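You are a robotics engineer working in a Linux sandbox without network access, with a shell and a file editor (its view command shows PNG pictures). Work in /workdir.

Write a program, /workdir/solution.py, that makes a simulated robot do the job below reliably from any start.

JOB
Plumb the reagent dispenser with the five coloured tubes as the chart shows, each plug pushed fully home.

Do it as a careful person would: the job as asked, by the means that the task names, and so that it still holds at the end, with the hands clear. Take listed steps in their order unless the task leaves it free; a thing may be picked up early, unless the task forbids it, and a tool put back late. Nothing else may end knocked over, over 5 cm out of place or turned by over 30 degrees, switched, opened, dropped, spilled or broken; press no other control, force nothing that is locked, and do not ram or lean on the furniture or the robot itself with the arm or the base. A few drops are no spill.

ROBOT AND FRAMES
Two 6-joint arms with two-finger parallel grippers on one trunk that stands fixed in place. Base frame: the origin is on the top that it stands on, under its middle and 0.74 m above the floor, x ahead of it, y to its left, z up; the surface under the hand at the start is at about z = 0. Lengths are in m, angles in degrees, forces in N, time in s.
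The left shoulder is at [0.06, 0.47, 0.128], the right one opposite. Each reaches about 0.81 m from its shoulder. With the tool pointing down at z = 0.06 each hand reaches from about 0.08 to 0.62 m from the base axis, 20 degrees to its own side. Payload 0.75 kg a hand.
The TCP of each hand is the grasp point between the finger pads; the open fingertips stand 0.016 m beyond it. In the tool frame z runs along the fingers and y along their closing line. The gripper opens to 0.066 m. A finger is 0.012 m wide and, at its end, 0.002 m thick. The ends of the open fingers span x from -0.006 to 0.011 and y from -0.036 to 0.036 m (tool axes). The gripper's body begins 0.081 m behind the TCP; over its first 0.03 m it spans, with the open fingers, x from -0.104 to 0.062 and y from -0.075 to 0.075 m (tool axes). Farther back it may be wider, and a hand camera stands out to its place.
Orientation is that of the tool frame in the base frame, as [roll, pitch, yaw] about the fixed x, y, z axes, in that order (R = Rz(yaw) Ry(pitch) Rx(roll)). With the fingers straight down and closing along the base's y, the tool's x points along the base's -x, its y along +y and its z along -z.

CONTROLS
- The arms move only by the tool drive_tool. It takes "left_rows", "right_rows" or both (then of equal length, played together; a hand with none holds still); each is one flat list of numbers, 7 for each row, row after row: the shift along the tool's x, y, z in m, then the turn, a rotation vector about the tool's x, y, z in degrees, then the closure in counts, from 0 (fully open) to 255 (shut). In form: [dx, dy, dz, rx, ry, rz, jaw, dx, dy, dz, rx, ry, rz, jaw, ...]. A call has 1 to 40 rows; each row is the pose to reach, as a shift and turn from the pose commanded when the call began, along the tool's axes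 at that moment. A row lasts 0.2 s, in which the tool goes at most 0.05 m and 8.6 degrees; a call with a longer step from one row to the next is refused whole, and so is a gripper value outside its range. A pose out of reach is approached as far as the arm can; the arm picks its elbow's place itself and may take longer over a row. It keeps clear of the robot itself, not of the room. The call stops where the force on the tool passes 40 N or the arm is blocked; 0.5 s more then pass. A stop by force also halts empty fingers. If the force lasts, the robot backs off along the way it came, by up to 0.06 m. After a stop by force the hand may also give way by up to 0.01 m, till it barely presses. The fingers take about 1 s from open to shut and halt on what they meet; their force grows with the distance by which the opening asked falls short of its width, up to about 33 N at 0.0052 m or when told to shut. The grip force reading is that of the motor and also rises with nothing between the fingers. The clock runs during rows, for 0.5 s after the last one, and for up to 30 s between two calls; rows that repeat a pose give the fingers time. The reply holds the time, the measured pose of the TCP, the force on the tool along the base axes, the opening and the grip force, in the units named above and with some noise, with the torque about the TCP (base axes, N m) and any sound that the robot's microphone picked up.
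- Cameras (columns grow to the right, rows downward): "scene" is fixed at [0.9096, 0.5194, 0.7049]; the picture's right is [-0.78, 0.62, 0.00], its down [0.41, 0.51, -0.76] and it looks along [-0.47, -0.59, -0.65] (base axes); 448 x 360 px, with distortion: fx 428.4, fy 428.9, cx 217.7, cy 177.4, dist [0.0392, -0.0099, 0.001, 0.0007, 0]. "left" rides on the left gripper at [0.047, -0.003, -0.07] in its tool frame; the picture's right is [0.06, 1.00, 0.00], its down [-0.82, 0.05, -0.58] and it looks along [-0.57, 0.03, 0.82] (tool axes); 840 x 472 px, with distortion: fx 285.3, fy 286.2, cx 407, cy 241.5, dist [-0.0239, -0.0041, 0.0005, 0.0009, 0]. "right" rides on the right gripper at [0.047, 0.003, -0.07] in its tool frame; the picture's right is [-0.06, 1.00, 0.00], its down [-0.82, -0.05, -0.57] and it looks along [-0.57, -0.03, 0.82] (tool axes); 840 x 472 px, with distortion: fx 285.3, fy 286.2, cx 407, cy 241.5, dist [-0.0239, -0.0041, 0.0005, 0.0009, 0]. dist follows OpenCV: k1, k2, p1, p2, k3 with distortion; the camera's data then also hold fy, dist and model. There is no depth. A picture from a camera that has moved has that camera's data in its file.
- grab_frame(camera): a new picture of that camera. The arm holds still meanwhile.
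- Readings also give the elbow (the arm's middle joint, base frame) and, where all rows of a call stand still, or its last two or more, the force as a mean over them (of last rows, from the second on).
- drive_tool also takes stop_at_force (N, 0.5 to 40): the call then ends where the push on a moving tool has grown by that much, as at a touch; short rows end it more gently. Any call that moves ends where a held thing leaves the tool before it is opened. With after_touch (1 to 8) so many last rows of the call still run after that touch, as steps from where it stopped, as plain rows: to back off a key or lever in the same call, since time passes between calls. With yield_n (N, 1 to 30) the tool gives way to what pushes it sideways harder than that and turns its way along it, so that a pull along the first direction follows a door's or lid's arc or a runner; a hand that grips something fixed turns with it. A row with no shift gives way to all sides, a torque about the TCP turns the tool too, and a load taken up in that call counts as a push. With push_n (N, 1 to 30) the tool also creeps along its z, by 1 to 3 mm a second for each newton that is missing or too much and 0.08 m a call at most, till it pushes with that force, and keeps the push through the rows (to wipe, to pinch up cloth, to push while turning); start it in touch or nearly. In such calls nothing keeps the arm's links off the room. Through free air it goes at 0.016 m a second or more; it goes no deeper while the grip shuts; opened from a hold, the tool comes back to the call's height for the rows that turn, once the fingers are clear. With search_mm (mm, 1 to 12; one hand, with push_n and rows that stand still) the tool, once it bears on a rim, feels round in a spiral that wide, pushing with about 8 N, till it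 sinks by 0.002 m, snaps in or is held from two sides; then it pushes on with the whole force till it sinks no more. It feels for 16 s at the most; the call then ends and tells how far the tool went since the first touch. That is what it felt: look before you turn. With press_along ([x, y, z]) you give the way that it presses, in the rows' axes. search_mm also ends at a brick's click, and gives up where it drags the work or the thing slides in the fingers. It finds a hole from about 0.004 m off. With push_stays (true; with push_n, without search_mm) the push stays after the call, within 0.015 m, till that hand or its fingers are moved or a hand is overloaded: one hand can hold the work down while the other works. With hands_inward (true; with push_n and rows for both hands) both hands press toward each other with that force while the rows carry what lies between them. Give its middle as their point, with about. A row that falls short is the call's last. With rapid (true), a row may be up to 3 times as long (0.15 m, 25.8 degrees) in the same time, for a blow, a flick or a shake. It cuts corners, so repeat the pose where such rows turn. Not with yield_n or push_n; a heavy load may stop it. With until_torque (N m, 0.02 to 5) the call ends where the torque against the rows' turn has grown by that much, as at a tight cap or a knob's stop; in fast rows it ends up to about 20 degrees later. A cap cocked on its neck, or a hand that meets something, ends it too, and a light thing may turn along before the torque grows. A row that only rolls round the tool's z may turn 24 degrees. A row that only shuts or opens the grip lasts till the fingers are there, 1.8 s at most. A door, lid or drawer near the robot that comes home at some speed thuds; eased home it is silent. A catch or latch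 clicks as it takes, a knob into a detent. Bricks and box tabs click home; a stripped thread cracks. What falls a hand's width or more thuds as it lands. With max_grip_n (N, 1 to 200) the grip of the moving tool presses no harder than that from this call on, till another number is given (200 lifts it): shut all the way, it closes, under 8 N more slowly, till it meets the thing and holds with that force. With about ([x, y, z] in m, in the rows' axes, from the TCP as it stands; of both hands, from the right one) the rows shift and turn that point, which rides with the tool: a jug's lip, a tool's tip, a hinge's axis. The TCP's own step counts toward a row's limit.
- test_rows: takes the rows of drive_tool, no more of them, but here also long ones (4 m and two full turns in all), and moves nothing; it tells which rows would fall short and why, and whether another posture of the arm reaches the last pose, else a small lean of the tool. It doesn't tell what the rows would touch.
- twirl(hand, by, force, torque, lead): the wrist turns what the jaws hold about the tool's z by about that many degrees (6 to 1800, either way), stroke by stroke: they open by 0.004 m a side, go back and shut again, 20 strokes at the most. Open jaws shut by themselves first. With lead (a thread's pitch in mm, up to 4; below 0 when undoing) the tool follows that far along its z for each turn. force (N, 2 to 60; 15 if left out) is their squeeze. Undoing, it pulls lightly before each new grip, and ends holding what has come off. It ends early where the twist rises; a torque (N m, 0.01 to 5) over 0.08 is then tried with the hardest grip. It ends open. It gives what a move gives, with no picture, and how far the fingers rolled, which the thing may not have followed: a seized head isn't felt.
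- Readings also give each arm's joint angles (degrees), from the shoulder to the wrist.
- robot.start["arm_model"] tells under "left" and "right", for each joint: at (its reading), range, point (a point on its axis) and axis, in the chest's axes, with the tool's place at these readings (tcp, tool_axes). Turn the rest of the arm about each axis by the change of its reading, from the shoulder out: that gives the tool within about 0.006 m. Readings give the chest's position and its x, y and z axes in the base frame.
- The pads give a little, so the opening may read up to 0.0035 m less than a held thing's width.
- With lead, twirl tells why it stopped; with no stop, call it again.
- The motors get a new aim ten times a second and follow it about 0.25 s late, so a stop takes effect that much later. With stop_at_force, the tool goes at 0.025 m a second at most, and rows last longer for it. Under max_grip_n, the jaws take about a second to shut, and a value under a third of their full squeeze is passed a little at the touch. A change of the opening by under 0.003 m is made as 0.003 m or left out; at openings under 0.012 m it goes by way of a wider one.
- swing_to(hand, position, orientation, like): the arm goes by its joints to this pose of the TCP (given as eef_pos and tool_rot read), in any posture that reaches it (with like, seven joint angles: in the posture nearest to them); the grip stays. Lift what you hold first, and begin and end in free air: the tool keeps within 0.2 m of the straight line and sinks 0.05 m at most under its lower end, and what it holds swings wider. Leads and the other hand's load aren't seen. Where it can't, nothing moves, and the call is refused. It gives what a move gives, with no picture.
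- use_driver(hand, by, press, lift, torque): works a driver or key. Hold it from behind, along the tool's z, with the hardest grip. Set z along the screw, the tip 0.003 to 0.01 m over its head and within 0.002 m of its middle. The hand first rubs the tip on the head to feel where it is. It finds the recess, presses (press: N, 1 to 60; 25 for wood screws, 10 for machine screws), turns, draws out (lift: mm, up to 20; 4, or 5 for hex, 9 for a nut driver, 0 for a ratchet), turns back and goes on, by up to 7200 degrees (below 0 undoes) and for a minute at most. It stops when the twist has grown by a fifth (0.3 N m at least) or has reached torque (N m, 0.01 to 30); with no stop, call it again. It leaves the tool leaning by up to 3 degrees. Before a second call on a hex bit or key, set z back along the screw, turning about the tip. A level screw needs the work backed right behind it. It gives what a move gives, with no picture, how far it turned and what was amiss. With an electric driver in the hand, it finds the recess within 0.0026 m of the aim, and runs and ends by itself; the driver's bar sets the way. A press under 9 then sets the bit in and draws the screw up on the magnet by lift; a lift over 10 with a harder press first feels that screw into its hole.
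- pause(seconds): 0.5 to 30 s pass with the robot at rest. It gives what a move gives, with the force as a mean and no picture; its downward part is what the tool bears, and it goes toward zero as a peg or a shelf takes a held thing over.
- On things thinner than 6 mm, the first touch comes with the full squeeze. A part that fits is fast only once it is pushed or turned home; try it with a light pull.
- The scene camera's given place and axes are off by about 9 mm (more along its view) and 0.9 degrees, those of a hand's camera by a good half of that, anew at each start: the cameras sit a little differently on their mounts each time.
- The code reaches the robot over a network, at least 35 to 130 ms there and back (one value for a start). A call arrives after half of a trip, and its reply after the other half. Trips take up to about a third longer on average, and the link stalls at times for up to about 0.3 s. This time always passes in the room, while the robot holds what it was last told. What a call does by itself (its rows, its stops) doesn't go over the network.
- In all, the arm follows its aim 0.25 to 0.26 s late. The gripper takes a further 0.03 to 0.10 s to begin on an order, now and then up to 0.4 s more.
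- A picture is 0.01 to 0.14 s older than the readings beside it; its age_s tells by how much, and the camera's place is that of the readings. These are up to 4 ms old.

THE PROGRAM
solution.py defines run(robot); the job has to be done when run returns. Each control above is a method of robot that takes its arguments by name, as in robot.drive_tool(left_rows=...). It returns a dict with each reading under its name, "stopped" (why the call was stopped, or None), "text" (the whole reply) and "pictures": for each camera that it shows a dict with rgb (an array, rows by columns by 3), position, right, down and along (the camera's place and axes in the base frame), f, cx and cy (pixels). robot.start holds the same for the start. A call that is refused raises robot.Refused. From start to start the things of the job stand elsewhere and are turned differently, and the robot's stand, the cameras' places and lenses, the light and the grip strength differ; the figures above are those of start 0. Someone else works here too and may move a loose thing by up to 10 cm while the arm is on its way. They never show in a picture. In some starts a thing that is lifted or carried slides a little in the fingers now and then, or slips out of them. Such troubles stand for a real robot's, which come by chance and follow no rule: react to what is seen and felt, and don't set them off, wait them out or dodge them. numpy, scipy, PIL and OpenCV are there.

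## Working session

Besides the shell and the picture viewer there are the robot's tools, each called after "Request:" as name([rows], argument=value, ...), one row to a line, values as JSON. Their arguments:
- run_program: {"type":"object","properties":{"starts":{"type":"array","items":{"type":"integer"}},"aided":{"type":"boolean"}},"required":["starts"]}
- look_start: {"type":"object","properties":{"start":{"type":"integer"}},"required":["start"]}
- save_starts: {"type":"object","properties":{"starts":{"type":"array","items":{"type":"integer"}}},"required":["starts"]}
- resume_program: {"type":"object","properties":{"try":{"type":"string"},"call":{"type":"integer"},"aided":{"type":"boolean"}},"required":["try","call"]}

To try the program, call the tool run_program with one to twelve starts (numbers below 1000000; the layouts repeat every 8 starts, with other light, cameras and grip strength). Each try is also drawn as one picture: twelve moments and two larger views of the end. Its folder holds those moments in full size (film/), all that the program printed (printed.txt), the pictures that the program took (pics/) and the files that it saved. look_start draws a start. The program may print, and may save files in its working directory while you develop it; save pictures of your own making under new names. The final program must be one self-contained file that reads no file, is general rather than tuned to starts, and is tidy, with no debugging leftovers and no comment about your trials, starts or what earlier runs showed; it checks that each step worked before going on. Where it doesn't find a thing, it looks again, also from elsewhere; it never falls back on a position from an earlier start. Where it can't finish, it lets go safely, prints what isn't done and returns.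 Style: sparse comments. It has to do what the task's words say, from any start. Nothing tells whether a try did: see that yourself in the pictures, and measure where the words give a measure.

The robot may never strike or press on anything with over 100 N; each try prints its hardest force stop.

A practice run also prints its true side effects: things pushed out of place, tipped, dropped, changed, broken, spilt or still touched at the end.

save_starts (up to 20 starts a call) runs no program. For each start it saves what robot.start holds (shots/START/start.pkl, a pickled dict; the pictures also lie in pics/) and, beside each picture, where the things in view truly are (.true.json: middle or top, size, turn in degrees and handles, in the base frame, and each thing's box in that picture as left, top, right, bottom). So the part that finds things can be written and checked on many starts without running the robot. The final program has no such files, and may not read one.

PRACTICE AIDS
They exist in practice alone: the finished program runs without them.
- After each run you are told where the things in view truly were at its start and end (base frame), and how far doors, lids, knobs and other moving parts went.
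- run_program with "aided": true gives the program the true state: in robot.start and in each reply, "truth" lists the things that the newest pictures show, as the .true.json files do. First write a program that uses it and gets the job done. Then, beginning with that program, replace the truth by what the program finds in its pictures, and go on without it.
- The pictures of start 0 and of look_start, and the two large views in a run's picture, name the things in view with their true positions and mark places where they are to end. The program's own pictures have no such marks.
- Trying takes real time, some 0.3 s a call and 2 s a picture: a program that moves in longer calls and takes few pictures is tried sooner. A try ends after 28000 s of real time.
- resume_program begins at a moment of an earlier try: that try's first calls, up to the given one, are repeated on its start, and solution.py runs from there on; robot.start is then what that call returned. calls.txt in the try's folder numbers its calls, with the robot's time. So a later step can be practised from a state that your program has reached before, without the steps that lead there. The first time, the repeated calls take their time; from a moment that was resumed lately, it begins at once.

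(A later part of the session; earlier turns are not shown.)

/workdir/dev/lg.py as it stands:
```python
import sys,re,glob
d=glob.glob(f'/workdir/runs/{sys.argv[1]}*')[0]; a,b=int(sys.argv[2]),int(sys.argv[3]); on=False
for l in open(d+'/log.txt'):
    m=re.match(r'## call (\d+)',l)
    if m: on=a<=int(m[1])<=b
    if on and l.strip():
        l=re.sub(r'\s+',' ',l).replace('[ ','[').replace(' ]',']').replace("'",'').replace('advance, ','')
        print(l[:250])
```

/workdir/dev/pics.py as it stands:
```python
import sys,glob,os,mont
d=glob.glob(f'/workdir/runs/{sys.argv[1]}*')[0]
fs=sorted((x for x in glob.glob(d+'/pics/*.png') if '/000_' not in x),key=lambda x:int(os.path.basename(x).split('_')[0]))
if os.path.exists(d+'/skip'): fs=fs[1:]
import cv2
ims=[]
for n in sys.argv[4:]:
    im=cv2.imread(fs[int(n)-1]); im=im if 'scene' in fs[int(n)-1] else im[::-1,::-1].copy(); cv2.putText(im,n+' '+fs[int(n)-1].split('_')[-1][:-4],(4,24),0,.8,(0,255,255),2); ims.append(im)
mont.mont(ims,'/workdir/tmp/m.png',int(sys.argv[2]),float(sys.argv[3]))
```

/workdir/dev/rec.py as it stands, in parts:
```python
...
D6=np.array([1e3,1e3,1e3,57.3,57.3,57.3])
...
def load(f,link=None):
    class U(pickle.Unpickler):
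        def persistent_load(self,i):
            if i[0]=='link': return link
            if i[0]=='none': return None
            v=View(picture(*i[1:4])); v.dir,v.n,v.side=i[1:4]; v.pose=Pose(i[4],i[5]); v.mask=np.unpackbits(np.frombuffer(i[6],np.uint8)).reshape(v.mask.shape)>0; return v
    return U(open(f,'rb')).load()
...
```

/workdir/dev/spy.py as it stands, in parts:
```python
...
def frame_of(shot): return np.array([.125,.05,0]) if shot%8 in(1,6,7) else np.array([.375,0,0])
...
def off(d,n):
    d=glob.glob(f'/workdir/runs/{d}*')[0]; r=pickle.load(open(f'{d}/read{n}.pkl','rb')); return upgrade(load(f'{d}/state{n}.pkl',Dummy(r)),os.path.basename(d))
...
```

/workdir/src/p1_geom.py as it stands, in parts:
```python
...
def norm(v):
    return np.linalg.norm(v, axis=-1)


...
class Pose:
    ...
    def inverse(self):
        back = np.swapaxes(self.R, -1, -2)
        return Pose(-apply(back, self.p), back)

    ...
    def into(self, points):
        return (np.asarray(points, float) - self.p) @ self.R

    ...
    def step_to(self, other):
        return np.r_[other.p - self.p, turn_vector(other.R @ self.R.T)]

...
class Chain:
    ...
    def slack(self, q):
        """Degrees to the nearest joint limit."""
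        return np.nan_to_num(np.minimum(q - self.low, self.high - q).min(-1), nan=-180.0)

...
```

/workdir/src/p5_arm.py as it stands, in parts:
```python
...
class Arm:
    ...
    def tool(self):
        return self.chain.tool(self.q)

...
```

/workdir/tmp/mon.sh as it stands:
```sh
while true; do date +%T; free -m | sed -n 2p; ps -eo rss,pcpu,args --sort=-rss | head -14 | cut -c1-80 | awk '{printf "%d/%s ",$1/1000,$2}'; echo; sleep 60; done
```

Request:
run_program(starts=[41,42,43,44,45,46,47], aided=true)

```text
start 41: the program ran to its end; ended at 993 s after 638 calls; force stops 0; side effects: none; picture: runs/035_start41/film.png
truly, at the start (base frame, m): red tube middle [0.206, -0.223, 0.004]; red plug middle [0.25, -0.11, 0.007], turned -16.0 degrees; red plug middle [0.219, -0.098, 0.007], turned -13.0 degrees; yellow tube middle [0.262, 0.153, 0.003]; yellow plug middle [0.252, 0.033, 0.007], turned -48.0 degrees; yellow plug middle [0.219, 0.048, 0.007], turned -128.0 degrees; blue tube middle [0.327, 0.291, 0.003]; blue plug middle [0.333, 0.202, 0.007], turned -93.0 degrees; blue plug middle [0.298, 0.207, 0.007], turned -144.0 degrees; green tube middle [0.268, 0.034, 0.003]; green plug middle [0.243, -0.032, 0.007], turned -37.0 degrees; green plug middle [0.207, -0.025, 0.007], turned -123.0 degrees; orange tube middle [0.279, -0.289, 0.003]; orange plug middle [0.322, -0.211, 0.007], turned -96.0 degrees; orange plug middle [0.296, -0.204, 0.007], turned -120.0 degrees; rinse bottle middle [0.125, -0.107, 0.064], turned 90.0 degrees
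truly, at the end (base frame, m): red tube middle [0.148, -0.118, 0.146]; red plug middle [0.125, 0.014, 0.07], turned -101.0 degrees; red plug middle [0.125, -0.243, 0.129], turned -107.0 degrees; yellow tube middle [0.103, -0.061, 0.143]; yellow plug middle [0.125, -0.175, 0.129], turned -65.0 degrees; yellow plug middle [0.125, 0.05, 0.07], turned -176.0 degrees; blue tube middle [0.121, -0.034, 0.148]; blue plug middle [0.125, -0.022, 0.07], turned -119.0 degrees; blue plug middle [0.125, -0.106, 0.129], turned -36.0 degrees; green tube middle [0.102, 0.112, 0.14]; green plug middle [0.125, 0.152, 0.082], turned 3.0 degrees; green plug middle [0.125, 0.086, 0.07], turned -53.0 degrees; orange tube middle [0.133, 0.215, 0.176]; orange plug middle [0.125, 0.192, 0.082], turned -73.0 degrees; orange plug middle [0.125, 0.272, 0.116], turned -155.0 degrees; buffer bottle middle [0.125, -0.243, 0.064], turned 90.0 degrees
@236 red tube: the plug is no longer where it was
@255 red tube: a pose is out of reach
gauge 5 [0.3, -0.4, 0.7, 1.2, -0.2, 0.7, -0.5, -0.2, 0.8, 0.7]
All five tubes are plumbed.
MB 567 calls 638 cpu 110 pecks [1, 1, 3, 3, 3, 3, 6, 3, 6, 3] homes [0.8, 0.5, 0.1, 0.9, 1.1, 0.5, 0.0, 0.4, 1.0, 1.0, 0.3, -0.4, -0.5, 0.7, None, -0.2, 0.8, 0.7, 1.2, 0.7, 1.1, -0.2]

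start 42: the program ran to its end; ended at 1318 s after 800 calls; force stops 0; side effects: none; picture: runs/035_start42/film.png
truly, at the start (base frame, m): red tube middle [0.478, -0.254, 0.003]; red plug middle [0.501, -0.132, 0.007], turned -81.0 degrees; red plug middle [0.465, -0.131, 0.007], turned -81.0 degrees; yellow tube middle [0.48, 0.136, 0.003]; yellow plug middle [0.51, 0.022, 0.007], turned -68.0 degrees; yellow plug middle [0.475, 0.018, 0.007], turned -93.0 degrees; blue tube middle [0.556, 0.274, 0.003]; blue plug middle [0.562, 0.186, 0.007], turned -94.0 degrees; blue plug middle [0.527, 0.191, 0.007], turned -94.0 degrees; green tube middle [0.584, -0.021, 0.003]; green plug middle [0.574, -0.105, 0.007], turned -107.0 degrees; green plug middle [0.54, -0.093, 0.007], turned -98.0 degrees; orange tube middle [0.604, -0.29, 0.003]; orange plug middle [0.592, -0.202, 0.007], turned -63.0 degrees; orange plug middle [0.558, -0.214, 0.007], turned -67.0 degrees; rinse bottle middle [0.375, -0.157, 0.064], turned 90.0 degrees
truly, at the end (base frame, m): red tube middle [0.421, -0.143, 0.177]; red plug middle [0.375, -0.292, 0.129], turned -94.0 degrees; red plug middle [0.375, -0.036, 0.07], turned 13.0 degrees; yellow tube middle [0.39, -0.089, 0.148]; yellow plug middle [0.375, -0.225, 0.129], turned 79.0 degrees; yellow plug middle [0.375, 0.0, 0.07], turned -41.0 degrees; blue tube middle [0.384, -0.093, 0.166]; blue plug middle [0.375, -0.072, 0.07], turned -83.0 degrees; blue plug middle [0.375, -0.157, 0.129], turned -49.0 degrees; green tube middle [0.41, 0.069, 0.14]; green plug middle [0.375, 0.036, 0.07], turned 61.0 degrees; green plug middle [0.375, 0.102, 0.082], turned 12.0 degrees; orange tube middle [0.404, 0.19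, 0.13]; orange plug middle [0.375, 0.222, 0.116], turned -78.0 degrees; orange plug middle [0.375, 0.142, 0.082], turned -91.0 degrees; buffer bottle middle [0.375, -0.293, 0.064], turned 88.0 degrees
gauge 8 [0.2, -0.1, -0.4, 0.6, 1.4, inf, -0.0, 0.7, -0.4, -0.1]
@587 red tube: the fingers did not close on the plug
@609 red tube: no loose plug within reach
@631 red tube: no loose plug within reach
@653 red tube: no loose plug within reach
@675 red tube: no loose plug within reach
@697 red tube: the hanging tube has caught on something
@703 red tube: the hanging tube has caught on something
CAP
MB 591 calls 800 cpu 136 pecks [6, 3, 1, 1, 4, 7, 1, 1, 3, 3] homes [1.0, -0.1, 0.2, 0.2, 0.3, 0.4, 0.4, 0.2, 0.6, 0.3, 0.2, -0.1, -0.1, -0.4, 0.6, 1.4, 0.7, None, None, None, -0.0, -0.4, None, 2.8, 0.6, 0.9]

start 43: the program ran to its end; ended at 979 s after 596 calls; force stops 0; side effects: none; picture: runs/035_start43/film.png
truly, at the start (base frame, m): red tube middle [0.484, -0.177, 0.003]; red plug middle [0.508, -0.055, 0.007], turned -81.0 degrees; red plug middle [0.472, -0.053, 0.007], turned -81.0 degrees; yellow tube middle [0.495, 0.207, 0.003]; yellow plug middle [0.494, 0.085, 0.007], turned -153.0 degrees; yellow plug middle [0.461, 0.099, 0.007], turned -173.0 degrees; blue tube middle [0.544, 0.256, 0.003]; blue plug middle [0.559, 0.169, 0.007], turned -88.0 degrees; blue plug middle [0.523, 0.17, 0.007], turned -88.0 degrees; green tube middle [0.566, 0.011, 0.003]; green plug middle [0.582, -0.072, 0.007], turned -90.0 degrees; green plug middle [0.546, -0.07, 0.007], turned -81.0 degrees; orange tube middle [0.564, -0.338, 0.003]; orange plug middle [0.567, -0.25, 0.007], turned -74.0 degrees; orange plug middle [0.531, -0.256, 0.007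], turned -77.0 degrees; rinse bottle middle [0.375, -0.157, 0.064], turned 90.0 degrees
truly, at the end (base frame, m): red tube middle [0.43, -0.165, 0.126]; red plug middle [0.375, -0.293, 0.129], turned -90.0 degrees; red plug middle [0.375, -0.036, 0.07], turned -122.0 degrees; yellow tube middle [0.429, -0.117, 0.125]; yellow plug middle [0.374, 0.0, 0.07], turned -42.0 degrees; yellow plug middle [0.375, -0.225, 0.129], turned -88.0 degrees; blue tube middle [0.382, -0.093, 0.17]; blue plug middle [0.375, -0.072, 0.07], turned -77.0 degrees; blue plug middle [0.375, -0.157, 0.129], turned -50.0 degrees; green tube middle [0.352, 0.096, 0.096]; green plug middle [0.375, 0.102, 0.082], turned 48.0 degrees; green plug middle [0.375, 0.036, 0.07], turned 10.0 degrees; orange tube middle [0.377, 0.169, 0.178]; orange plug middle [0.375, 0.142, 0.082], turned -97.0 degrees; orange plug middle [0.375, 0.222, 0.116], turned -125.0 degrees; buffer bottle middle [0.375, -0.293, 0.064], turned 90.0 degrees
@344 yellow tube: the free plug was not found
gauge 6 [0.1, 0.1, 0.2, 0.8, 0.2, 1.0, 0.1, 0.7, 0.8, 1.3]
All five tubes are plumbed.
MB 534 calls 596 cpu 114 pecks [3, 1, 1, 3, 3, 1, 1, 3, 1, 1] homes [0.8, 0.2, 0.0, 0.9, 0.5, 0.6, 0.6, 0.5, 0.6, 0.5, 0.1, 0.1, 1.3, 0.2, 0.8, 0.2, 0.7, 1.0, 0.1, 0.8]

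start 44: the program ran to its end; ended at 1332 s after 800 calls; force stops 1, the hardest at 40 N; side effects: plumb yellow tube a is still touched; plumb red tube is still touched; picture: runs/035_start44/film.png
truly, at the start (base frame, m): red tube middle [0.474, -0.253, 0.003]; red plug middle [0.497, -0.131, 0.007], turned -85.0 degrees; red plug middle [0.461, -0.13, 0.007], turned -78.0 degrees; yellow tube middle [0.49, 0.08, 0.003]; yellow plug middle [0.503, -0.041, 0.007], turned -94.0 degrees; yellow plug middle [0.468, -0.031, 0.007], turned -122.0 degrees; blue tube middle [0.532, 0.146, 0.003]; blue plug middle [0.56, 0.062, 0.007], turned -80.0 degrees; blue plug middle [0.524, 0.058, 0.007], turned -81.0 degrees; green tube middle [0.57, 0.021, 0.003]; green plug middle [0.6, -0.044, 0.007], turned -91.0 degrees; green plug middle [0.564, -0.044, 0.007], turned -174.0 degrees; orange tube middle [0.525, -0.28, 0.003]; orange plug middle [0.555, -0.197, 0.007], turned -93.0 degrees; orange plug middle [0.519, -0.191, 0.007], turned -94.0 degrees; rinse bottle middle [0.375, -0.157, 0.064], turned 90.0 degrees
truly, at the end (base frame, m): red tube middle [0.433, 0.015, 0.035]; red plug middle [0.442, -0.095, 0.009], turned -137.0 degrees; red plug middle [0.376, -0.036, 0.073], turned -155.0 degrees; yellow tube middle [0.46, 0.195, 0.063]; yellow plug middle [0.431, 0.082, 0.012], turned 3.0 degrees; yellow plug middle [0.528, 0.363, 0.01], turned -37.0 degrees; blue tube middle [0.394, -0.098, 0.163]; blue plug middle [0.375, -0.072, 0.07], turned -69.0 degrees; blue plug middle [0.375, -0.157, 0.129], turned -15.0 degrees; green tube middle [0.406, 0.012, 0.096]; green plug middle [0.375, 0.036, 0.07], turned -176.0 degrees; green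 plug middle [0.427, 0.035, 0.015], turned -177.0 degrees; orange tube middle [0.413, 0.18, 0.134]; orange plug middle [0.375, 0.142, 0.082], turned -94.0 degrees; orange plug middle [0.375, 0.222, 0.116], turned -130.0 degrees; rinse bottle middle [0.375, -0.158, 0.064], turned 90.0 degrees
@336 yellow tube: the arm was stopped: stopped in row 19 (right hand): the force on the tool passed its limit at 40 N (the readings are from after the stop); the commanded pose is now the measured one
@356 yellow tube: the fingers did not close on the plug
@364 yellow tube: the hanging tube has caught on something
@378 yellow tube: the plug is no longer where it was
@408 yellow tube: the hanging tube has caught on something
@422 yellow tube: the hanging tube has caught on something
@456 yellow tube: the hanging tube has caught on something
@464 yellow tube: the hanging tube has caught on something
@478 yellow tube: the plug is no longer where it was
@538 yellow tube: the hanging tube has caught on something
@672 green tube: no room to right the plug
@672 green tube: no room to right the plug
@727 green tube: a pose is out of reach
@736 green tube: the plug is no longer where it was
@789 green tube: the plug is no longer where it was
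CAP
MB 548 calls 800 cpu 162 pecks [1, 1, 1, 1, 1, 3, 1] homes [0.7, -0.0, 0.1, -0.0, 0.4, 0.3, 0.5]

start 45: the program ran to its end; ended at 925 s after 548 calls; force stops 0; side effects: none; picture: runs/035_start45/film.png
truly, at the start (base frame, m): red tube middle [0.478, -0.282, 0.003]; red plug middle [0.487, -0.158, 0.007], turned -74.0 degrees; red plug middle [0.451, -0.161, 0.007], turned -74.0 degrees; yellow tube middle [0.5, 0.025, 0.003]; yellow plug middle [0.508, -0.09, 0.007], turned -127.0 degrees; yellow plug middle [0.465, -0.093, 0.007], turned -97.0 degrees; blue tube middle [0.583, 0.234, 0.003]; blue plug middle [0.605, 0.148, 0.007], turned -84.0 degrees; blue plug middle [0.569, 0.146, 0.007], turned -83.0 degrees; green tube middle [0.575, 0.033, 0.003]; green plug middle [0.535, -0.049, 0.007], turned -123.0 degrees; green plug middle [0.49, 0.011, 0.007], turned 52.0 degrees; orange tube middle [0.566, -0.215, 0.003]; orange plug middle [0.58, -0.127, 0.007], turned -82.0 degrees; orange plug middle [0.544, -0.129, 0.007], turned -85.0 degrees; tubing chart middle [0.174, 0.043, 0.133], turned 86.0 degrees
truly, at the end (base frame, m): red tube middle [0.426, -0.159, 0.165]; red plug middle [0.376, -0.293, 0.129], turned -88.0 degrees; red plug middle [0.375, -0.035, 0.07], turned -121.0 degrees; yellow tube middle [0.383, -0.105, 0.143]; yellow plug middle [0.375, -0.224, 0.129], turned -98.0 degrees; yellow plug middle [0.375, 0.0, 0.07], turned -130.0 degrees; blue tube middle [0.387, -0.089, 0.152]; blue plug middle [0.375, -0.072, 0.07], turned -91.0 degrees; blue plug middle [0.375, -0.157, 0.129], turned -37.0 degrees; green tube middle [0.402, 0.055, 0.092]; green plug middle [0.375, 0.102, 0.082], turned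 -120.0 degrees; green plug middle [0.375, 0.036, 0.07], turned -158.0 degrees; orange tube middle [0.397, 0.193, 0.121]; orange plug middle [0.375, 0.222, 0.116], turned -94.0 degrees; orange plug middle [0.375, 0.142, 0.082], turned -95.0 degrees; buffer bottle middle [0.376, -0.293, 0.064], turned 90.0 degrees
@328 yellow tube: the fingers did not close on the plug
@439 green tube: the fingers did not close on the plug
gauge 6 [0.2, 1.0, 0.8, 1.1, 1.1, -0.1, -0.2, 0.9, -0.4, 0.7]
All five tubes are plumbed.
MB 528 calls 548 cpu 108 pecks [1, 3, 1, 1, 1, 1, 1, 1, 3, 1] homes [0.2, 0.4, 0.4, 0.4, 1.0, 0.4, 0.5, 0.6, 0.8, 0.5, 0.2, 1.0, 1.1, 0.9, 0.8, -0.2, 0.7, 1.1, -0.1, -0.4]

start 46: the program ran to its end; ended at 1012 s after 634 calls; force stops 0; side effects: plumb red tube a on the floor; plumb red tube b on the floor; picture: runs/035_start46/film.png
truly, at the start (base frame, m): red tube middle [0.257, -0.205, 0.003]; red plug middle [0.249, -0.079, 0.007], turned -96.0 degrees; red plug middle [0.213, -0.093, 0.007], turned -87.0 degrees; yellow tube middle [0.263, 0.14, 0.003]; yellow plug middle [0.242, 0.024, 0.007], turned -66.0 degrees; yellow plug middle [0.209, 0.033, 0.007], turned -129.0 degrees; blue tube middle [0.329, 0.246, 0.004]; blue plug middle [0.32, 0.152, 0.007], turned -105.0 degrees; blue plug middle [0.262, 0.185, 0.011], turned 168.0 degrees; green tube middle [0.303, 0.082, 0.003]; green plug middle [0.32, 0.001, 0.007], turned -132.0 degrees; green plug middle [0.285, -0.001, 0.007], turned -91.0 degrees; orange tube middle [0.268, -0.218, 0.006]; orange plug middle [0.307, -0.14, 0.007], turned 83.0 degrees; orange plug middle [0.272, -0.128, 0.007], turned 77.0 degrees; dye bottle middle [0.125, -0.175, 0.064],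 turned 90.0 degrees
truly, at the end (base frame, m): red tube middle [0.417, -0.325, -0.736]; yellow tube middle [0.263, 0.14, 0.003]; yellow plug middle [0.242, 0.024, 0.007], turned -77.0 degrees; yellow plug middle [0.209, 0.033, 0.007], turned -124.0 degrees; blue tube middle [0.128, -0.044, 0.175]; blue plug middle [0.125, -0.022, 0.07], turned -131.0 degrees; blue plug middle [0.125, -0.107, 0.129], turned -70.0 degrees; green tube middle [0.105, 0.11, 0.141]; green plug middle [0.125, 0.152, 0.082], turned 5.0 degrees; green plug middle [0.125, 0.086, 0.07], turned -43.0 degrees; orange tube middle [0.127, 0.216, 0.178]; orange plug middle [0.125, 0.192, 0.082], turned -75.0 degrees; orange plug middle [0.125, 0.272, 0.117], turned -149.0 degrees; rinse bottle middle [0.125, -0.108, 0.064], turned 90.0 degrees; buffer bottle middle [0.125, -0.243, 0.064], turned 90.0 degrees; dye bottle middle [0.125, -0.175, 0.064], turned 90.0 degrees
@262 red tube: the fingers did not close on the plug
@287 red tube: the fingers did not close on the plug
@325 red tube: the free plug was not found
@340 red tube: the fingers did not close on the plug
@383 red tube: the fingers did not close on the plug
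@399 red tube: the plug is no longer where it was
@431 red tube: the hanging tube has caught on something
@439 red tube: the hanging tube has caught on something
@473 red tube: no loose plug within reach
@500 red tube: no loose plug within reach
@631 yellow tube: the plug is no longer where it was
ew in earlier]))
  File "/workdir/src/p7_survey.py", line 31, in view
    follow([arm], path)
    ~~~~~~^^^^^^^^^^^^^
  File "/workdir/dev/spy.py", line 72, in follow
    go0(arms,path,pace)
    ~~~^^^^^^^^^^^^^^^^
  File "/workdir/src/p5_arm.py", line 211, in follow
    drive(arms, np.concatenate([paced(arms, aims[k:k + 2], 0.048, 8.3) for k in range(len(path))]))
                                ~~~~~^^^^^^^^^^^^^^^^^^^^^^^^^^^^^^^^^
  File "/workdir/src/p5_arm.py", line 195, in paced
    fine, cost = dense(path, 1.0), 1e-9
                 ~~~~~^^^^^^^^^^^
  File "/workdir/src/p1_geom.py", line 93, in dense
    return np.concatenate([corners[:1]] + [np.linspace(a, b, int(np.abs(b - a).max() / step) + 2)[1:] for a, b in zip(corners, corners[1:])])
                                                             ~~~^^^^^^^^^^^^^^^^^^^^^^^^^^^^
ValueError: cannot convert float NaN to integer

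MB 595 calls 634 cpu 120 pecks [1, 1, 1, 1, 3, 3] homes [1.0, -0.1, 0.1, -0.1, 0.1, 0.1]

start 47: the program ran to its end; ended at 957 s after 587 calls; force stops 0; side effects: none; picture: runs/035_start47/film.png
truly, at the start (base frame, m): red tube middle [0.201, -0.162, 0.003]; red plug middle [0.239, -0.047, 0.007], turned -106.0 degrees; red plug middle [0.204, -0.037, 0.007], turned -100.0 degrees; yellow tube middle [0.258, 0.143, 0.003]; yellow plug middle [0.252, 0.024, 0.007], turned -100.0 degrees; yellow plug middle [0.217, 0.033, 0.007], turned -108.0 degrees; blue tube middle [0.296, 0.29, 0.003]; blue plug middle [0.344, 0.215, 0.007], turned -66.0 degrees; blue plug middle [0.31, 0.202, 0.007], turned -65.0 degrees; green tube middle [0.344, 0.051, 0.003]; green plug middle [0.333, -0.032, 0.007], turned -108.0 degrees; green plug middle [0.299, -0.02, 0.007], turned -99.0 degrees; orange tube middle [0.346, -0.198, 0.003]; orange plug middle [0.316, -0.114, 0.007], turned -50.0 degrees; orange plug middle [0.285, -0.133, 0.007], turned -55.0 degrees; rinse bottle middle [0.125, -0.107, 0.064], turned 90.0 degrees
truly, at the end (base frame, m): red tube middle [0.103, -0.099, 0.189]; red plug middle [0.125, -0.243, 0.129], turned -115.0 degrees; red plug middle [0.125, 0.014, 0.07], turned -97.0 degrees; yellow tube middle [0.168, -0.054, 0.167]; yellow plug middle [0.125, 0.05, 0.07], turned 179.0 degrees; yellow plug middle [0.125, -0.175, 0.129], turned -14.0 degrees; blue tube middle [0.133, -0.041, 0.172]; blue plug middle [0.125, -0.022, 0.07], turned -130.0 degrees; blue plug middle [0.124, -0.106, 0.129], turned -51.0 degrees; green tube middle [0.115, 0.106, 0.147]; green plug middle [0.125, 0.152, 0.082], turned 5.0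 degrees; green plug middle [0.125, 0.086, 0.07], turned -57.0 degrees; orange tube middle [0.153, 0.241, 0.125]; orange plug middle [0.125, 0.272, 0.116], turned -86.0 degrees; orange plug middle [0.125, 0.192, 0.082], turned -71.0 degrees; buffer bottle middle [0.125, -0.243, 0.064], turned 90.0 degrees
@265 red tube: the hanging tube has caught on something
@372 green tube: the plug is no longer where it was
@496 yellow tube: the fingers did not close on the plug
gauge 3 [0.4, 0.3, -0.1, 0.2, 0.3, 0.7, -0.2, -0.4, -0.2, 0.8]
All five tubes are plumbed.
MB 534 calls 587 cpu 106 pecks [3, 3, 1, 6, 1, 3, 3, 3, 1, 3] homes [0.8, 0.2, 0.3, 1.1, 0.7, -0.0, 0.9, 0.6, 0.4, 0.6, 0.4, 0.3, -0.1, 0.3, -0.2, -0.4, -0.2, 0.2, 0.7, 0.8]
```

```bash
cd /workdir/dev; sed -n '1,3p;31,33p;61,63p;91,93p' ../tmp/mon.txt; pkill -f mon.sh; python lg.py 035_start46 195 480 | cut -c1-220
```

```text
14:29:57
Mem:            3984         351        3619          13         243        3632
0/%CPU 15/0.8 14/0.5 4/0.0 3/0.0 3/0.0 3/0.0 3/0.0 3/0.0 3/0.0 1/0.0 0/0.0 0/0.0 0/0.0 
14:39:57
Mem:            3984        3483         182          13         551         501
0/%CPU 528/11.7 516/9.1 511/8.9 511/8.6 507/8.6 505/8.7 463/10.7 22/0.5 17/0.3 16/0.3 16/0.3 16/0.3 16/0.3 
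14:49:57
Mem:            3984        3558         140          13         524         426
0/%CPU 538/8.6 520/7.9 518/7.5 517/8.0 516/8.3 514/9.0 512/8.0 22/0.5 17/0.3 17/0.3 16/0.3 16/0.3 16/0.3 
14:59:58
Mem:            3984        1311        2509          13         402        2673
0/%CPU 555/7.2 509/7.5 16/0.5 16/0.3 16/0.2 15/0.8 4/0.0 4/0.0 4/0.0 3/0.0 3/0.0 3/0.0 3/0.0 
## call 220 t=357 cpu=60 red seated [] held [] unsure [] 
 follow 77 [-0.2 -0.7 0.6 2.3 0.1 -0.1] tilt 90 
 follow 78 [0.3 0. 0.1 -0. -0.2 0.2] tilt 90 
 held r 79 gap 0.0148 pad [0.6 -0.2 -2.] lean 53.1 chg 0.6 0.4 53/0.52 T -127/53 
## call 239 t=383 cpu=62 red seated [] held [r] unsure [] 
 hanging want [0.14 -0.15 0.07] at [0.133 -0.154 0.057] held r [0.138 -0.13 0.497] [-0.01 0.38 0.93] tilt 12 cost 0.8 lean 53 clear 16 
 follow 83 [-0.2 -3.2 -1.5 8.8 -5.6 -29.4] tilt 2 
 follow 84 [5.9 -2.8 -0.8 1.5 0.6 -3.1] tilt 2 
 follow 85 [8.7 0.9 -0.5 -0.7 0.1 -1.] tilt 2 
 follow 86 [11.6 0.2 -1.6 -0.9 -1.6 0.1] tilt 1 
 follow 87 [12.4 0.1 -0.9 3.6 -0.4 0.9] tilt 3 
 TROUBLE 262 the fingers did not close on the plug [([0.139, -0.132, 0.502], -90.0, 158), ([0.163, -0.173, 0.055], -92.0, 2)] [catch, close_in, grab] 
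## call 263 t=419 cpu=66 red seated [] held [r] unsure [] 
 hanging want [0.17 -0.15 0.07] at [0.154 -0.156 0.049] held r [0.17 -0.128 0.495] [0. 0.38 0.93] tilt 6 cost 2.6 lean 53 clear 16 
 follow 91 [3. 2.2 2.3 3.5 -2.6 -3.4] tilt 2 
 follow 92 [4.6 -2. -2.4 0.1 -0.2 -1.8] tilt 2 
 follow 93 [6.7 1. 1.4 -0.2 -1.1 1.7] tilt 1 
 follow 94 [6.7 1.8 0.1 0.2 -1. -0.7] tilt 1 
 follow 95 [5.8 1.7 -0.3 0.6 -1. -0.4] tilt 1 
 TROUBLE 287 the fingers did not close on the plug [([0.172, -0.129, 0.497], -90.0, 158), ([0.181, -0.151, 0.05], -95.0, 3)] [catch, close_in, grab] 
## call 288 t=456 cpu=69 red seated [] held [r] unsure [] STUCK 
 laid r [0.091 -0.449 0.009] -120 dip 0 
## call 292 t=468 cpu=70 red seated [] held [] unsure [] 
 follow 98 [0.4 -0.9 0.4 1.7 0.6 2.4] tilt 90 
 follow 99 [0.6 -0.2 -0.2 0.3 -0.3 -0.7] tilt 90 
 held r 100 gap 0.0148 pad [-0.7 -0.2 -2.1] lean 57.3 chg 0.7 3.8 59/0.71 T -135/61 
## call 311 t=493 cpu=72 red seated [] held [r] unsure [] 
 TROUBLE 325 the free plug was not found [([0.147, -0.186, 0.054], 103.0, 10), ([0.167, -0.136, 0.498], 103.0, 166)] [catch, spot_hanging] 
## call 325 t=516 cpu=75 red seated [] held [r] unsure [] 
 hanging want [0.17 -0.18 0.07] at [0.16 -0.182 0.053] held r [0.163 -0.164 0.496] [-0.09 0.3 0.95] tilt 15 cost 1.8 lean 53 clear 16 
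 follow 108 [0.2 0.7 -0.9 8.2 -3.1 -0.6] tilt 6 
 follow 109 [1.4 -1.6 -0.9 5.5 1.3 -1.] tilt 4 
 TROUBLE 340 the fingers did not close on the plug [([0.166, -0.192, 0.051], 98.0, 4), ([0.164, -0.167, 0.498], 103.0, 165)] [catch, close_in, grab] 
## call 341 t=545 cpu=77 red seated [] held [r] unsure [] STUCK 
 laid r [0.165 -0.449 0.009] -90 dip 1 
## call 345 t=557 cpu=78 red seated [] held [] unsure [] 
 follow 112 [1.2 -1. 0.5 1.1 1.6 0.5] tilt 90 
 follow 113 [0.5 -0. 0.2 0.1 -0.2 -0.3] tilt 90 
 held r 114 gap 0.0148 pad [0.6 -0.1 -1.1] lean 53.4 chg 1.1 0.7 54/0.66 T -127/53 
## call 364 t=584 cpu=80 red seated [] held [r] unsure [] 
 hanging want [0.17 -0.18 0.07] at [0.157 -0.183 0.052] held r [0.17 -0.161 0.496] [0. 0.37 0.93] tilt 10 cost 2.2 lean 53 clear 16 
 follow 118 [1.3 -1.9 -0.8 6.5 -4.7 -9.6] tilt 3 
 follow 119 [0.5 1.1 0.4 0.8 0.4 0.7] tilt 3 
 TROUBLE 383 the fingers did not close on the plug [([0.172, -0.162, 0.498], -89.0, 158), ([0.163, -0.184, 0.051], -96.0, 3)] [catch, close_in, grab] 
## call 384 t=617 cpu=83 red seated [] held [r] unsure [] 
 hanging want [0.17 -0.18 0.07] at [0.164 -0.183 0.052] held r [0.171 -0.159 0.493] [0. 0.37 0.93] tilt 9 cost 0.9 lean 53 clear 16 
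 follow 122 [-0. -1.9 -0.6 8.2 -0.4 6.8] tilt 2 
 follow 123 [4.7 -9. -6.1 5.4 5.5 -40.] tilt 9 
 TROUBLE 399 the plug is no longer where it was [([0.172, -0.16, 0.494], -90.0, 157), ([0.182, -0.191, 0.044], -98.0, 4)] [catch, close_in] 
## call 399 t=642 cpu=86 red seated [] held [r] unsure [] STUCK 
 laid r [0.09 -0.449 0.01] -120 dip 0 
## call 403 t=653 cpu=87 red seated [] held [] unsure [] 
 follow 127 [-0.2 0.1 0.3 1.8 -0.6 -2.5] tilt 90 
 follow 128 [0.4 -0.3 0.3 -0.2 -0.1 0.1] tilt 90 
 held r 129 gap 0.0148 pad [1.8 -0.2 -1.] lean 53.1 chg 1.4 0.8 53/0.53 T -127/53 
## call 421 t=678 cpu=88 red seated [] held [r] unsure [] 
 hanging want [0.17 -0.12 0.07] at [0.028 -0.251 0.11] held r [0.164 -0.099 0.495] [-0.09 0.36 0.93] tilt 96 cost 22.0 lean 115 clear 17 
 TROUBLE 431 the hanging tube has caught on something [([0.183, -0.137, 0.05], -141.0, 4), ([0.166, -0.1, 0.497], -137.0, 158)] [catch] 
## call 431 t=696 cpu=90 red seated [] held [r] unsure [] 
 hanging want [0.17 -0.15 0.07] at [0.031 -0.243 0.11] held r [0.165 -0.131 0.495] [-0.09 0.36 0.93] tilt 86 cost 10.0 lean 90 clear 17 
 TROUBLE 439 the hanging tube has caught on something [([0.184, -0.162, 0.051], -140.0, 4), ([0.166, -0.132, 0.497], -137.0, 158)] [catch] 
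## call 439 t=715 cpu=93 red seated [] held [r] unsure [] STUCK 
 laid r [0.165 -0.449 0.009] -90 dip 0 
## call 443 t=728 cpu=95 red seated [] held [] unsure [] 
 TROUBLE 473 no loose plug within reach [([0.22, -0.474, -0.732], -143.0, 93), ([0.194, -0.449, -0.732], -131.0, 94)] [pick] 
## call 473 t=782 cpu=97 red seated [] held [] unsure [] 
 TROUBLE 500 no loose plug within reach [([0.22, -0.474, -0.732], -143.0, 93), ([0.194, -0.449, -0.732], -131.0, 94)] [pick] 
```

View /workdir/runs/035_start46/film.png

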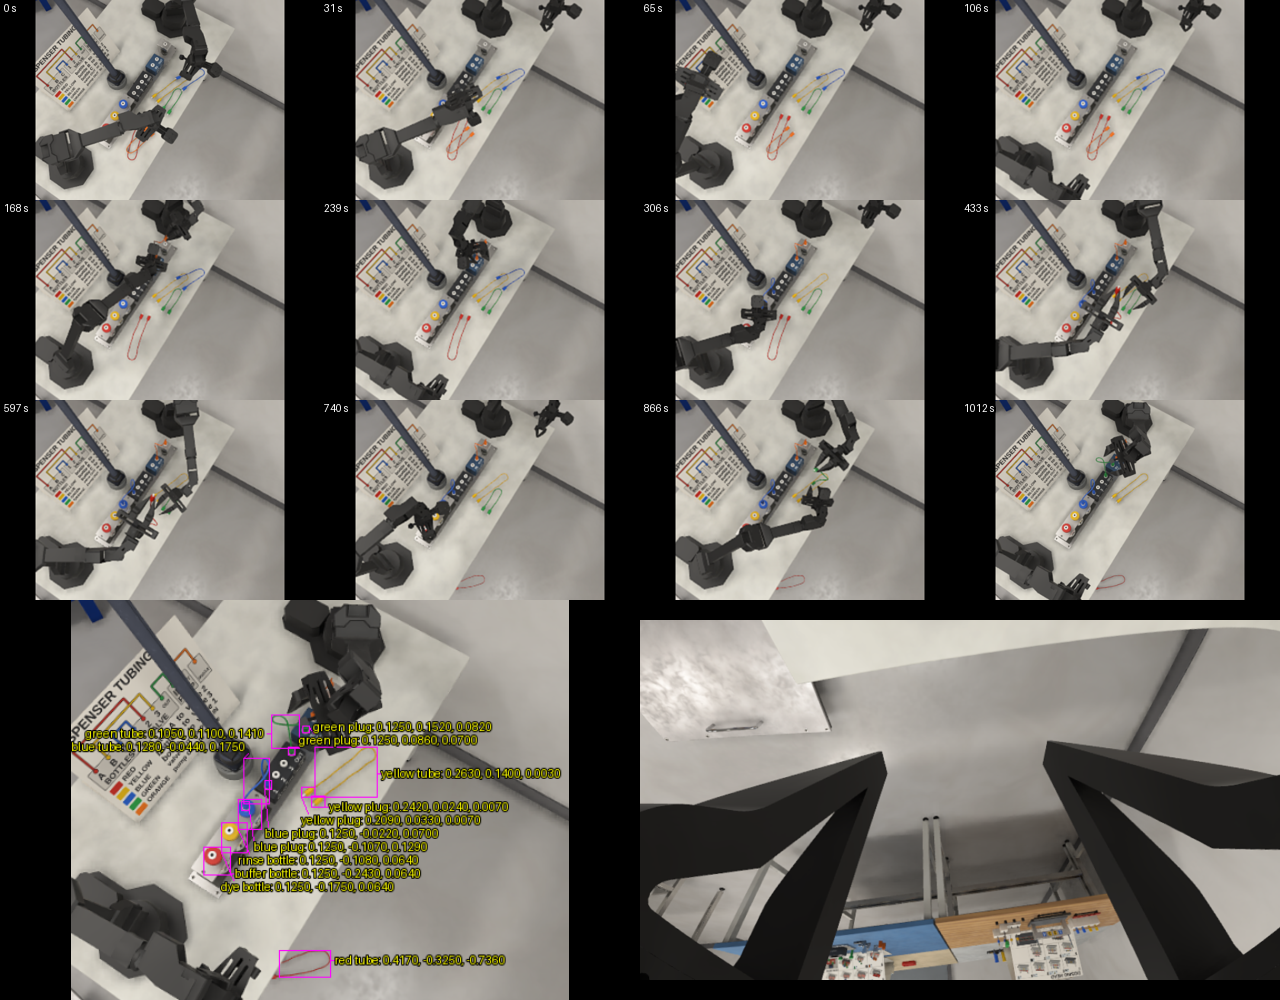

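```bash
cd /workdir/dev; python pics.py 035_start46 3 0.55 81 82 83 84 85 87 91 92 95 108 109 119
```

```text
(no output)
```

View /workdir/tmp/m.png

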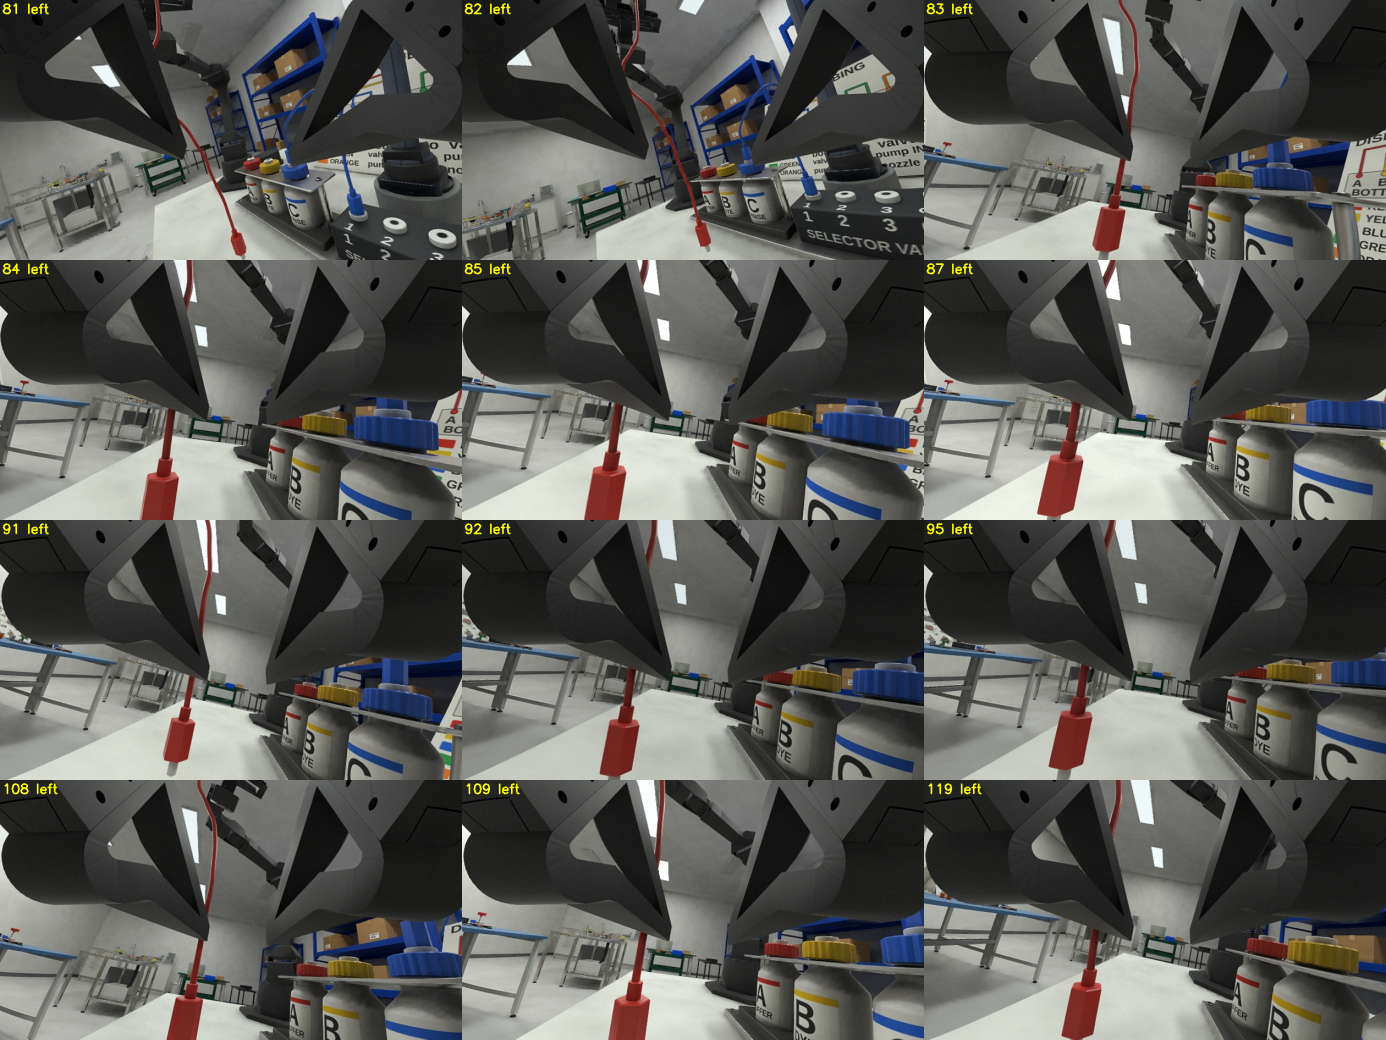

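```bash
cd /workdir/dev; cat > k1.py <<'E'
from spy import *
d='/workdir/runs/035_start46'
job=off('035_start46',239); arm=job.arms[0]
L={e['n']:e for e in pickle.load(open(d+'/looks.pkl','rb'))}; F=frame_of(46)
for n in (81,82,83,84,85,86,87,91,92,95,108,109,118,119):
    e=L[n]; T=e['pose']@e['mount'].inverse()
    P=[np.array(t['centre'])-F for t in e['truth'] if t['name']=='red plug' and t['centre'][2]<.2]
    print(n,e['call'],'q',e['q'].round(0),'tool',T.p.round(3),T.R[:,2].round(2),'plug',P and P[0].round(3),'in tool',P and (T.into(P[0])*1e3).round(0),'slack',arm.chain.slack(e['q']).round(0))
print(arm.chain.__dict__.keys())
E
python k1.py; sed -n 250,263p ../runs/035_start46/calls.txt | cut -c1-250; cat ../src/p1_geom.py | sed -n 195,316p
```

```text
81 245 q [  50.   11.   99.   58.   52. -115.] tool [ 0.149 -0.036  0.198] [-0.23 -0.8  -0.56] plug [ 0.13  -0.157  0.055] in tool [ 53.  -6. 180.] slack 42.0
82 247 q [  43.   23.   94.   70.   66. -133.] tool [ 0.182 -0.032  0.163] [-0.4  -0.82 -0.41] plug [ 0.13  -0.157  0.055] in tool [ 43.  -8. 168.] slack 38.0
83 251 q [  59.   29.  104.  110.   47. -132.] tool [ 0.113 -0.121  0.11 ] [-0.2  -0.95 -0.24] plug [ 0.13  -0.157  0.055] in tool [43. 28. 44.] slack 37.0
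84 253 q [  63.   31.   93.   90.   36. -110.] tool [ 0.107 -0.156  0.111] [-0.2  -0.89 -0.41] plug [ 0.137 -0.162  0.054] in tool [49. 35. 22.] slack 26.0
85 255 q [  63.   32.   90.   85.   37. -104.] tool [ 0.11  -0.161  0.107] [-0.22 -0.88 -0.43] plug [ 0.145 -0.161  0.053] in tool [47. 40. 16.] slack 27.0
86 257 q [  62.   33.   90.   86.   38. -106.] tool [ 0.119 -0.158  0.101] [-0.22 -0.88 -0.42] plug [ 0.157 -0.159  0.052] in tool [43. 42. 13.] slack 28.0
87 259 q [  61.   34.   89.   87.   38. -109.] tool [ 0.129 -0.16   0.098] [-0.2  -0.89 -0.42] plug [ 0.169 -0.16   0.05 ] in tool [43. 43. 12.] slack 28.0
91 276 q [  59.   28.  100.   99.   39. -115.] tool [ 0.132 -0.126  0.107] [-0.15 -0.92 -0.37] plug [ 0.154 -0.153  0.051] in tool [38. 33. 42.] slack 29.0
92 278 q [  62.   31.   93.   90.   33. -107.] tool [ 0.129 -0.154  0.1  ] [-0.13 -0.89 -0.43] plug [ 0.159 -0.156  0.048] in tool [43. 36. 20.] slack 23.0
95 284 q [  61.   33.   91.   89.   33. -107.] tool [ 0.143 -0.154  0.095] [-0.12 -0.89 -0.44] plug [ 0.178 -0.151  0.049] in tool [41. 39. 14.] slack 23.0
108 335 q [  58.   36.   93.  108.   50. -129.] tool [ 0.145 -0.15   0.109] [-0.22 -0.96 -0.18] plug [ 0.158 -0.182  0.052] in tool [49. 25. 38.] slack 30.0
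109 337 q [  61.   37.   85.   94.   40. -114.] tool [ 0.137 -0.178  0.107] [-0.2  -0.92 -0.33] plug [ 0.16  -0.184  0.05 ] in tool [51. 29. 19.] slack 29.0
118 378 q [  62.   30.   97.  110.   36. -119.] tool [ 0.133 -0.151  0.115] [-0.08 -0.95 -0.3 ] plug [ 0.156 -0.184  0.051] in tool [45. 36. 48.] slack 26.0
119 380 q [  65.   34.   87.   90.   26. -100.] tool [ 0.129 -0.184  0.106] [-0.06 -0.9  -0.43] plug [ 0.156 -0.184  0.051] in tool [45. 35. 22.] slack 16.0
dict_keys(['sign', 'shoulder', 'offsets', 'low', 'high'])
250 404.1 s drive_tool
251 404.1 s grab_frame
252 405.9 s drive_tool
253 405.9 s grab_frame
254 408.1 s drive_tool
255 408.2 s grab_frame
256 410.4 s drive_tool
257 410.4 s grab_frame
258 412.6 s drive_tool
259 412.6 s grab_frame
260 414.8 s drive_tool
261 416.7 s drive_tool
262 417.9 s drive_tool
263 419.1 s drive_tool
        return cdist(np.reshape(points, (-1, 3)), self.points).min(1).reshape(np.shape(points)[:-1])


class Group:
    """Solids inside a box; far from the box, only the box is measured."""

    def __init__(self, box, solids):
        self.box, self.solids = box, solids

    def distance(self, points):
        d = np.array(self.box.distance(points))
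        near = d < 0.085
        d[near] = distance_to(self.solids, points[near])
        return d


def distance_to(solids, points):
    d = np.full(np.shape(points)[:-1], 1.0)
    for solid in solids:
        d = np.minimum(d, solid.distance(points))
    return d


def hidden_by(solids, eye, points):
    hidden = np.zeros(np.shape(points)[:-1], bool)
    for solid in solids:
        hidden |= solid.hides(eye, points)
    return hidden


# ---------------------------------------------------------------- arm geometry

UPPER_ARM = np.array([0.0596, 0.0, 0.3])
FOREARM = 0.3
HAND = 0.2
REAL_JOINTS = [0, 1, 3, 4, 5, 6]
STIFFNESS = np.array([75.0, 170.0, 220.0, 42.0, 52.0, 9.0])
FULL_GAP = 0.066


class Chain:
    """Kinematics of one arm, for arrays of postures; only the wrist-bent-down branch is used."""

    def __init__(self, start, side):
        model = start["arm_model"][side]
        self.sign = np.sign(model["axis"][0][2])
        self.shoulder = Pose(np.array(model["point"][1]) + start["chest position"])
        self.offsets = np.zeros(6)
        self.low, self.high = np.array(model["range"])[REAL_JOINTS].T + [[4.0], [-4.0]]
        self.low[2], self.low[4] = 20.0, 10.0

    def changed(self, shoulder, offsets):
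        other = copy.copy(self)
        other.shoulder, other.offsets = shoulder, offsets
        return other

    def links(self, q):
        q = q + self.offsets
        upper = self.shoulder.R @ rz(self.sign * q[..., 0]) @ ry(q[..., 1])
        fore = upper @ ry(q[..., 2])
        R = fore @ rz(self.sign * q[..., 3]) @ ry(q[..., 4]) @ rz(self.sign * q[..., 5])
        elbow = self.shoulder.p + upper @ UPPER_ARM
        wrist = elbow + FOREARM * fore[..., 2]
        return upper, elbow, wrist, Pose(wrist + HAND * R[..., 2], R)

    def tool(self, q):
        return self.links(q)[-1]

    def solve(self, pose):
        """Joint angles for the pose(s); NaN where out of reach."""
        pose = self.shoulder.inverse() @ pose
        w = pose.p - HAND * pose.R[..., 2]
        upper = norm(UPPER_ARM)
        crank = np.degrees(np.arctan2(UPPER_ARM[0], UPPER_ARM[2]))
        cosine = (np.sum(w * w, -1) - upper ** 2 - FOREARM ** 2) / (2 * upper * FOREARM)
        bend = np.arccos(np.where(np.abs(cosine) < 1, cosine, np.nan))
        lean = np.arctan2(norm(w[..., :2]), w[..., 2]) - np.arctan2(FOREARM * np.sin(bend), upper + FOREARM * np.cos(bend))
        lean, bend = np.degrees(lean) - crank, np.degrees(bend) + crank
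        m = np.swapaxes(rz(heading(w)) @ ry(lean + bend), -1, -2) @ pose.R
        return np.stack([self.sign * heading(w), lean, bend,
                         self.sign * np.degrees(np.arctan2(m[..., 1, 2], m[..., 0, 2])),
                         np.degrees(np.arccos(np.clip(m[..., 2, 2], -1, 1))),
                         self.sign * np.degrees(np.arctan2(m[..., 2, 1], -m[..., 2, 0]))], -1) - self.offsets

    def slack(self, q):
        """Degrees to the nearest joint limit."""
        return np.nan_to_num(np.minimum(q - self.low, self.high - q).min(-1), nan=-180.0)

    def spheres(self, q, gap):
        """Centres and radii of spheres that cover the arm, without the fingertips."""
        upper, elbow, wrist, tool = self.links(q)
        hand, radii = hand_spheres(gap)
        hand = tool.p[..., None, :] + hand @ np.swapaxes(tool.R, -1, -2)
        fore = wrist[..., None, :] + np.linspace(0, 1, 9)[:, None] * (elbow - wrist)[..., None, :]
        rod = self.shoulder.p + np.linspace(0.12, 0.3, 6)[:, None] * upper[..., None, :, 2]
        return np.concatenate([hand, fore, rod], -2), np.r_[radii, [0.04] * 7, 0.05, 0.055, [0.03] * 5, 0.045]

    def slop(self, q):
        """Where the joints come to rest beyond their aim: the sag, and the half width of the friction's dead band."""
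        tool = self.tool(q)
        lever = norm((tool.p - 0.1 * tool.R[..., 2] - self.shoulder.p)[..., None, :2])
        sag = np.array([0, 0, 0.53, 0, 0.1, 0]) + lever * [0, 2.15, 0, 0, 0, 0]
        return sag, np.array([0.27, 0, 0.42, 0.17, 0.12, 0.28]) + lever * [0, 1.35, 0, 0, 0, 0]

    def give(self, q, point, force):
        """How far the aims must lead the soft joints for this point of the tool to exert the force."""
        moved = (self.tool(q + 0.01 * np.eye(6)) @ Pose(point)).p - self.tool(q).out(point)
        return np.degrees(moved @ force / np.radians(0.01) / STIFFNESS)


def hand_spheres(gap):
    parts = []
    for s in (-1, 1):
        for x, y, z, r in ((0.006, 0.008, -0.012, 0.008), (0.009, 0.012, -0.027, 0.011),
                           (0.014, 0.016, -0.043, 0.012), (0.012, 0.016, -0.06, 0.013)):
            parts += [(t * x, s * (gap / 2 + y), z, r) for t in (-1, 1)]
        parts += [(t * 0.016, s * y, -0.084, 0.013) for t in (-1, 1) for y in (0.012, 0.039, 0.066)]
        parts += [(x, s * 0.015, z, 0.015) for x, z in ((-0.092, -0.107), (-0.07, -0.118))]
    parts += [(0.048, 0, -0.081, 0.014), (-0.045, 0, -0.125, 0.015)]
    parts += [(0, 0, z, 0.036) for z in (-0.115, -0.145, -0.172)]
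    parts = np.array(parts)
    return parts[:, :3], parts[:, 3]
```

```bash
cd /workdir/dev; cat > k2.py <<'E'
from spy import *
d=glob.glob('/workdir/runs/'+sys.argv[1]+'*')[0]
for n in sorted(int(f.split('state')[1][:-4]) for f in glob.glob(d+'/state*.pkl')):
    job=off(sys.argv[1],n); out=[]
    for a in job.arms:
        if a.aim is None: out.append('None'); continue
        s=a.nominal.tool(a.aim).step_to(a.nominal.tool(a.q))*D6
        out.append(f'{a.side[0]} {norm(s[:3]):.0f}mm {norm(s[3:]):.1f}deg'+(f' q {a.q.round()} aim {a.aim.round()}' if norm(s[3:])>3.5 else ''))
    print(n,*out)
E
python k2.py 035_start46; grep -n -i "short\|reach\|stopped" ../runs/035_start46/calls.txt | head
```

```text
Traceback (most recent call last):
  File "/workdir/dev/k2.py", line 2, in <module>
    d=glob.glob('/workdir/runs/'+sys.argv[1]+'*')[0]
                                 ^^^
NameError: name 'sys' is not defined. Did you forget to import 'sys'?
```

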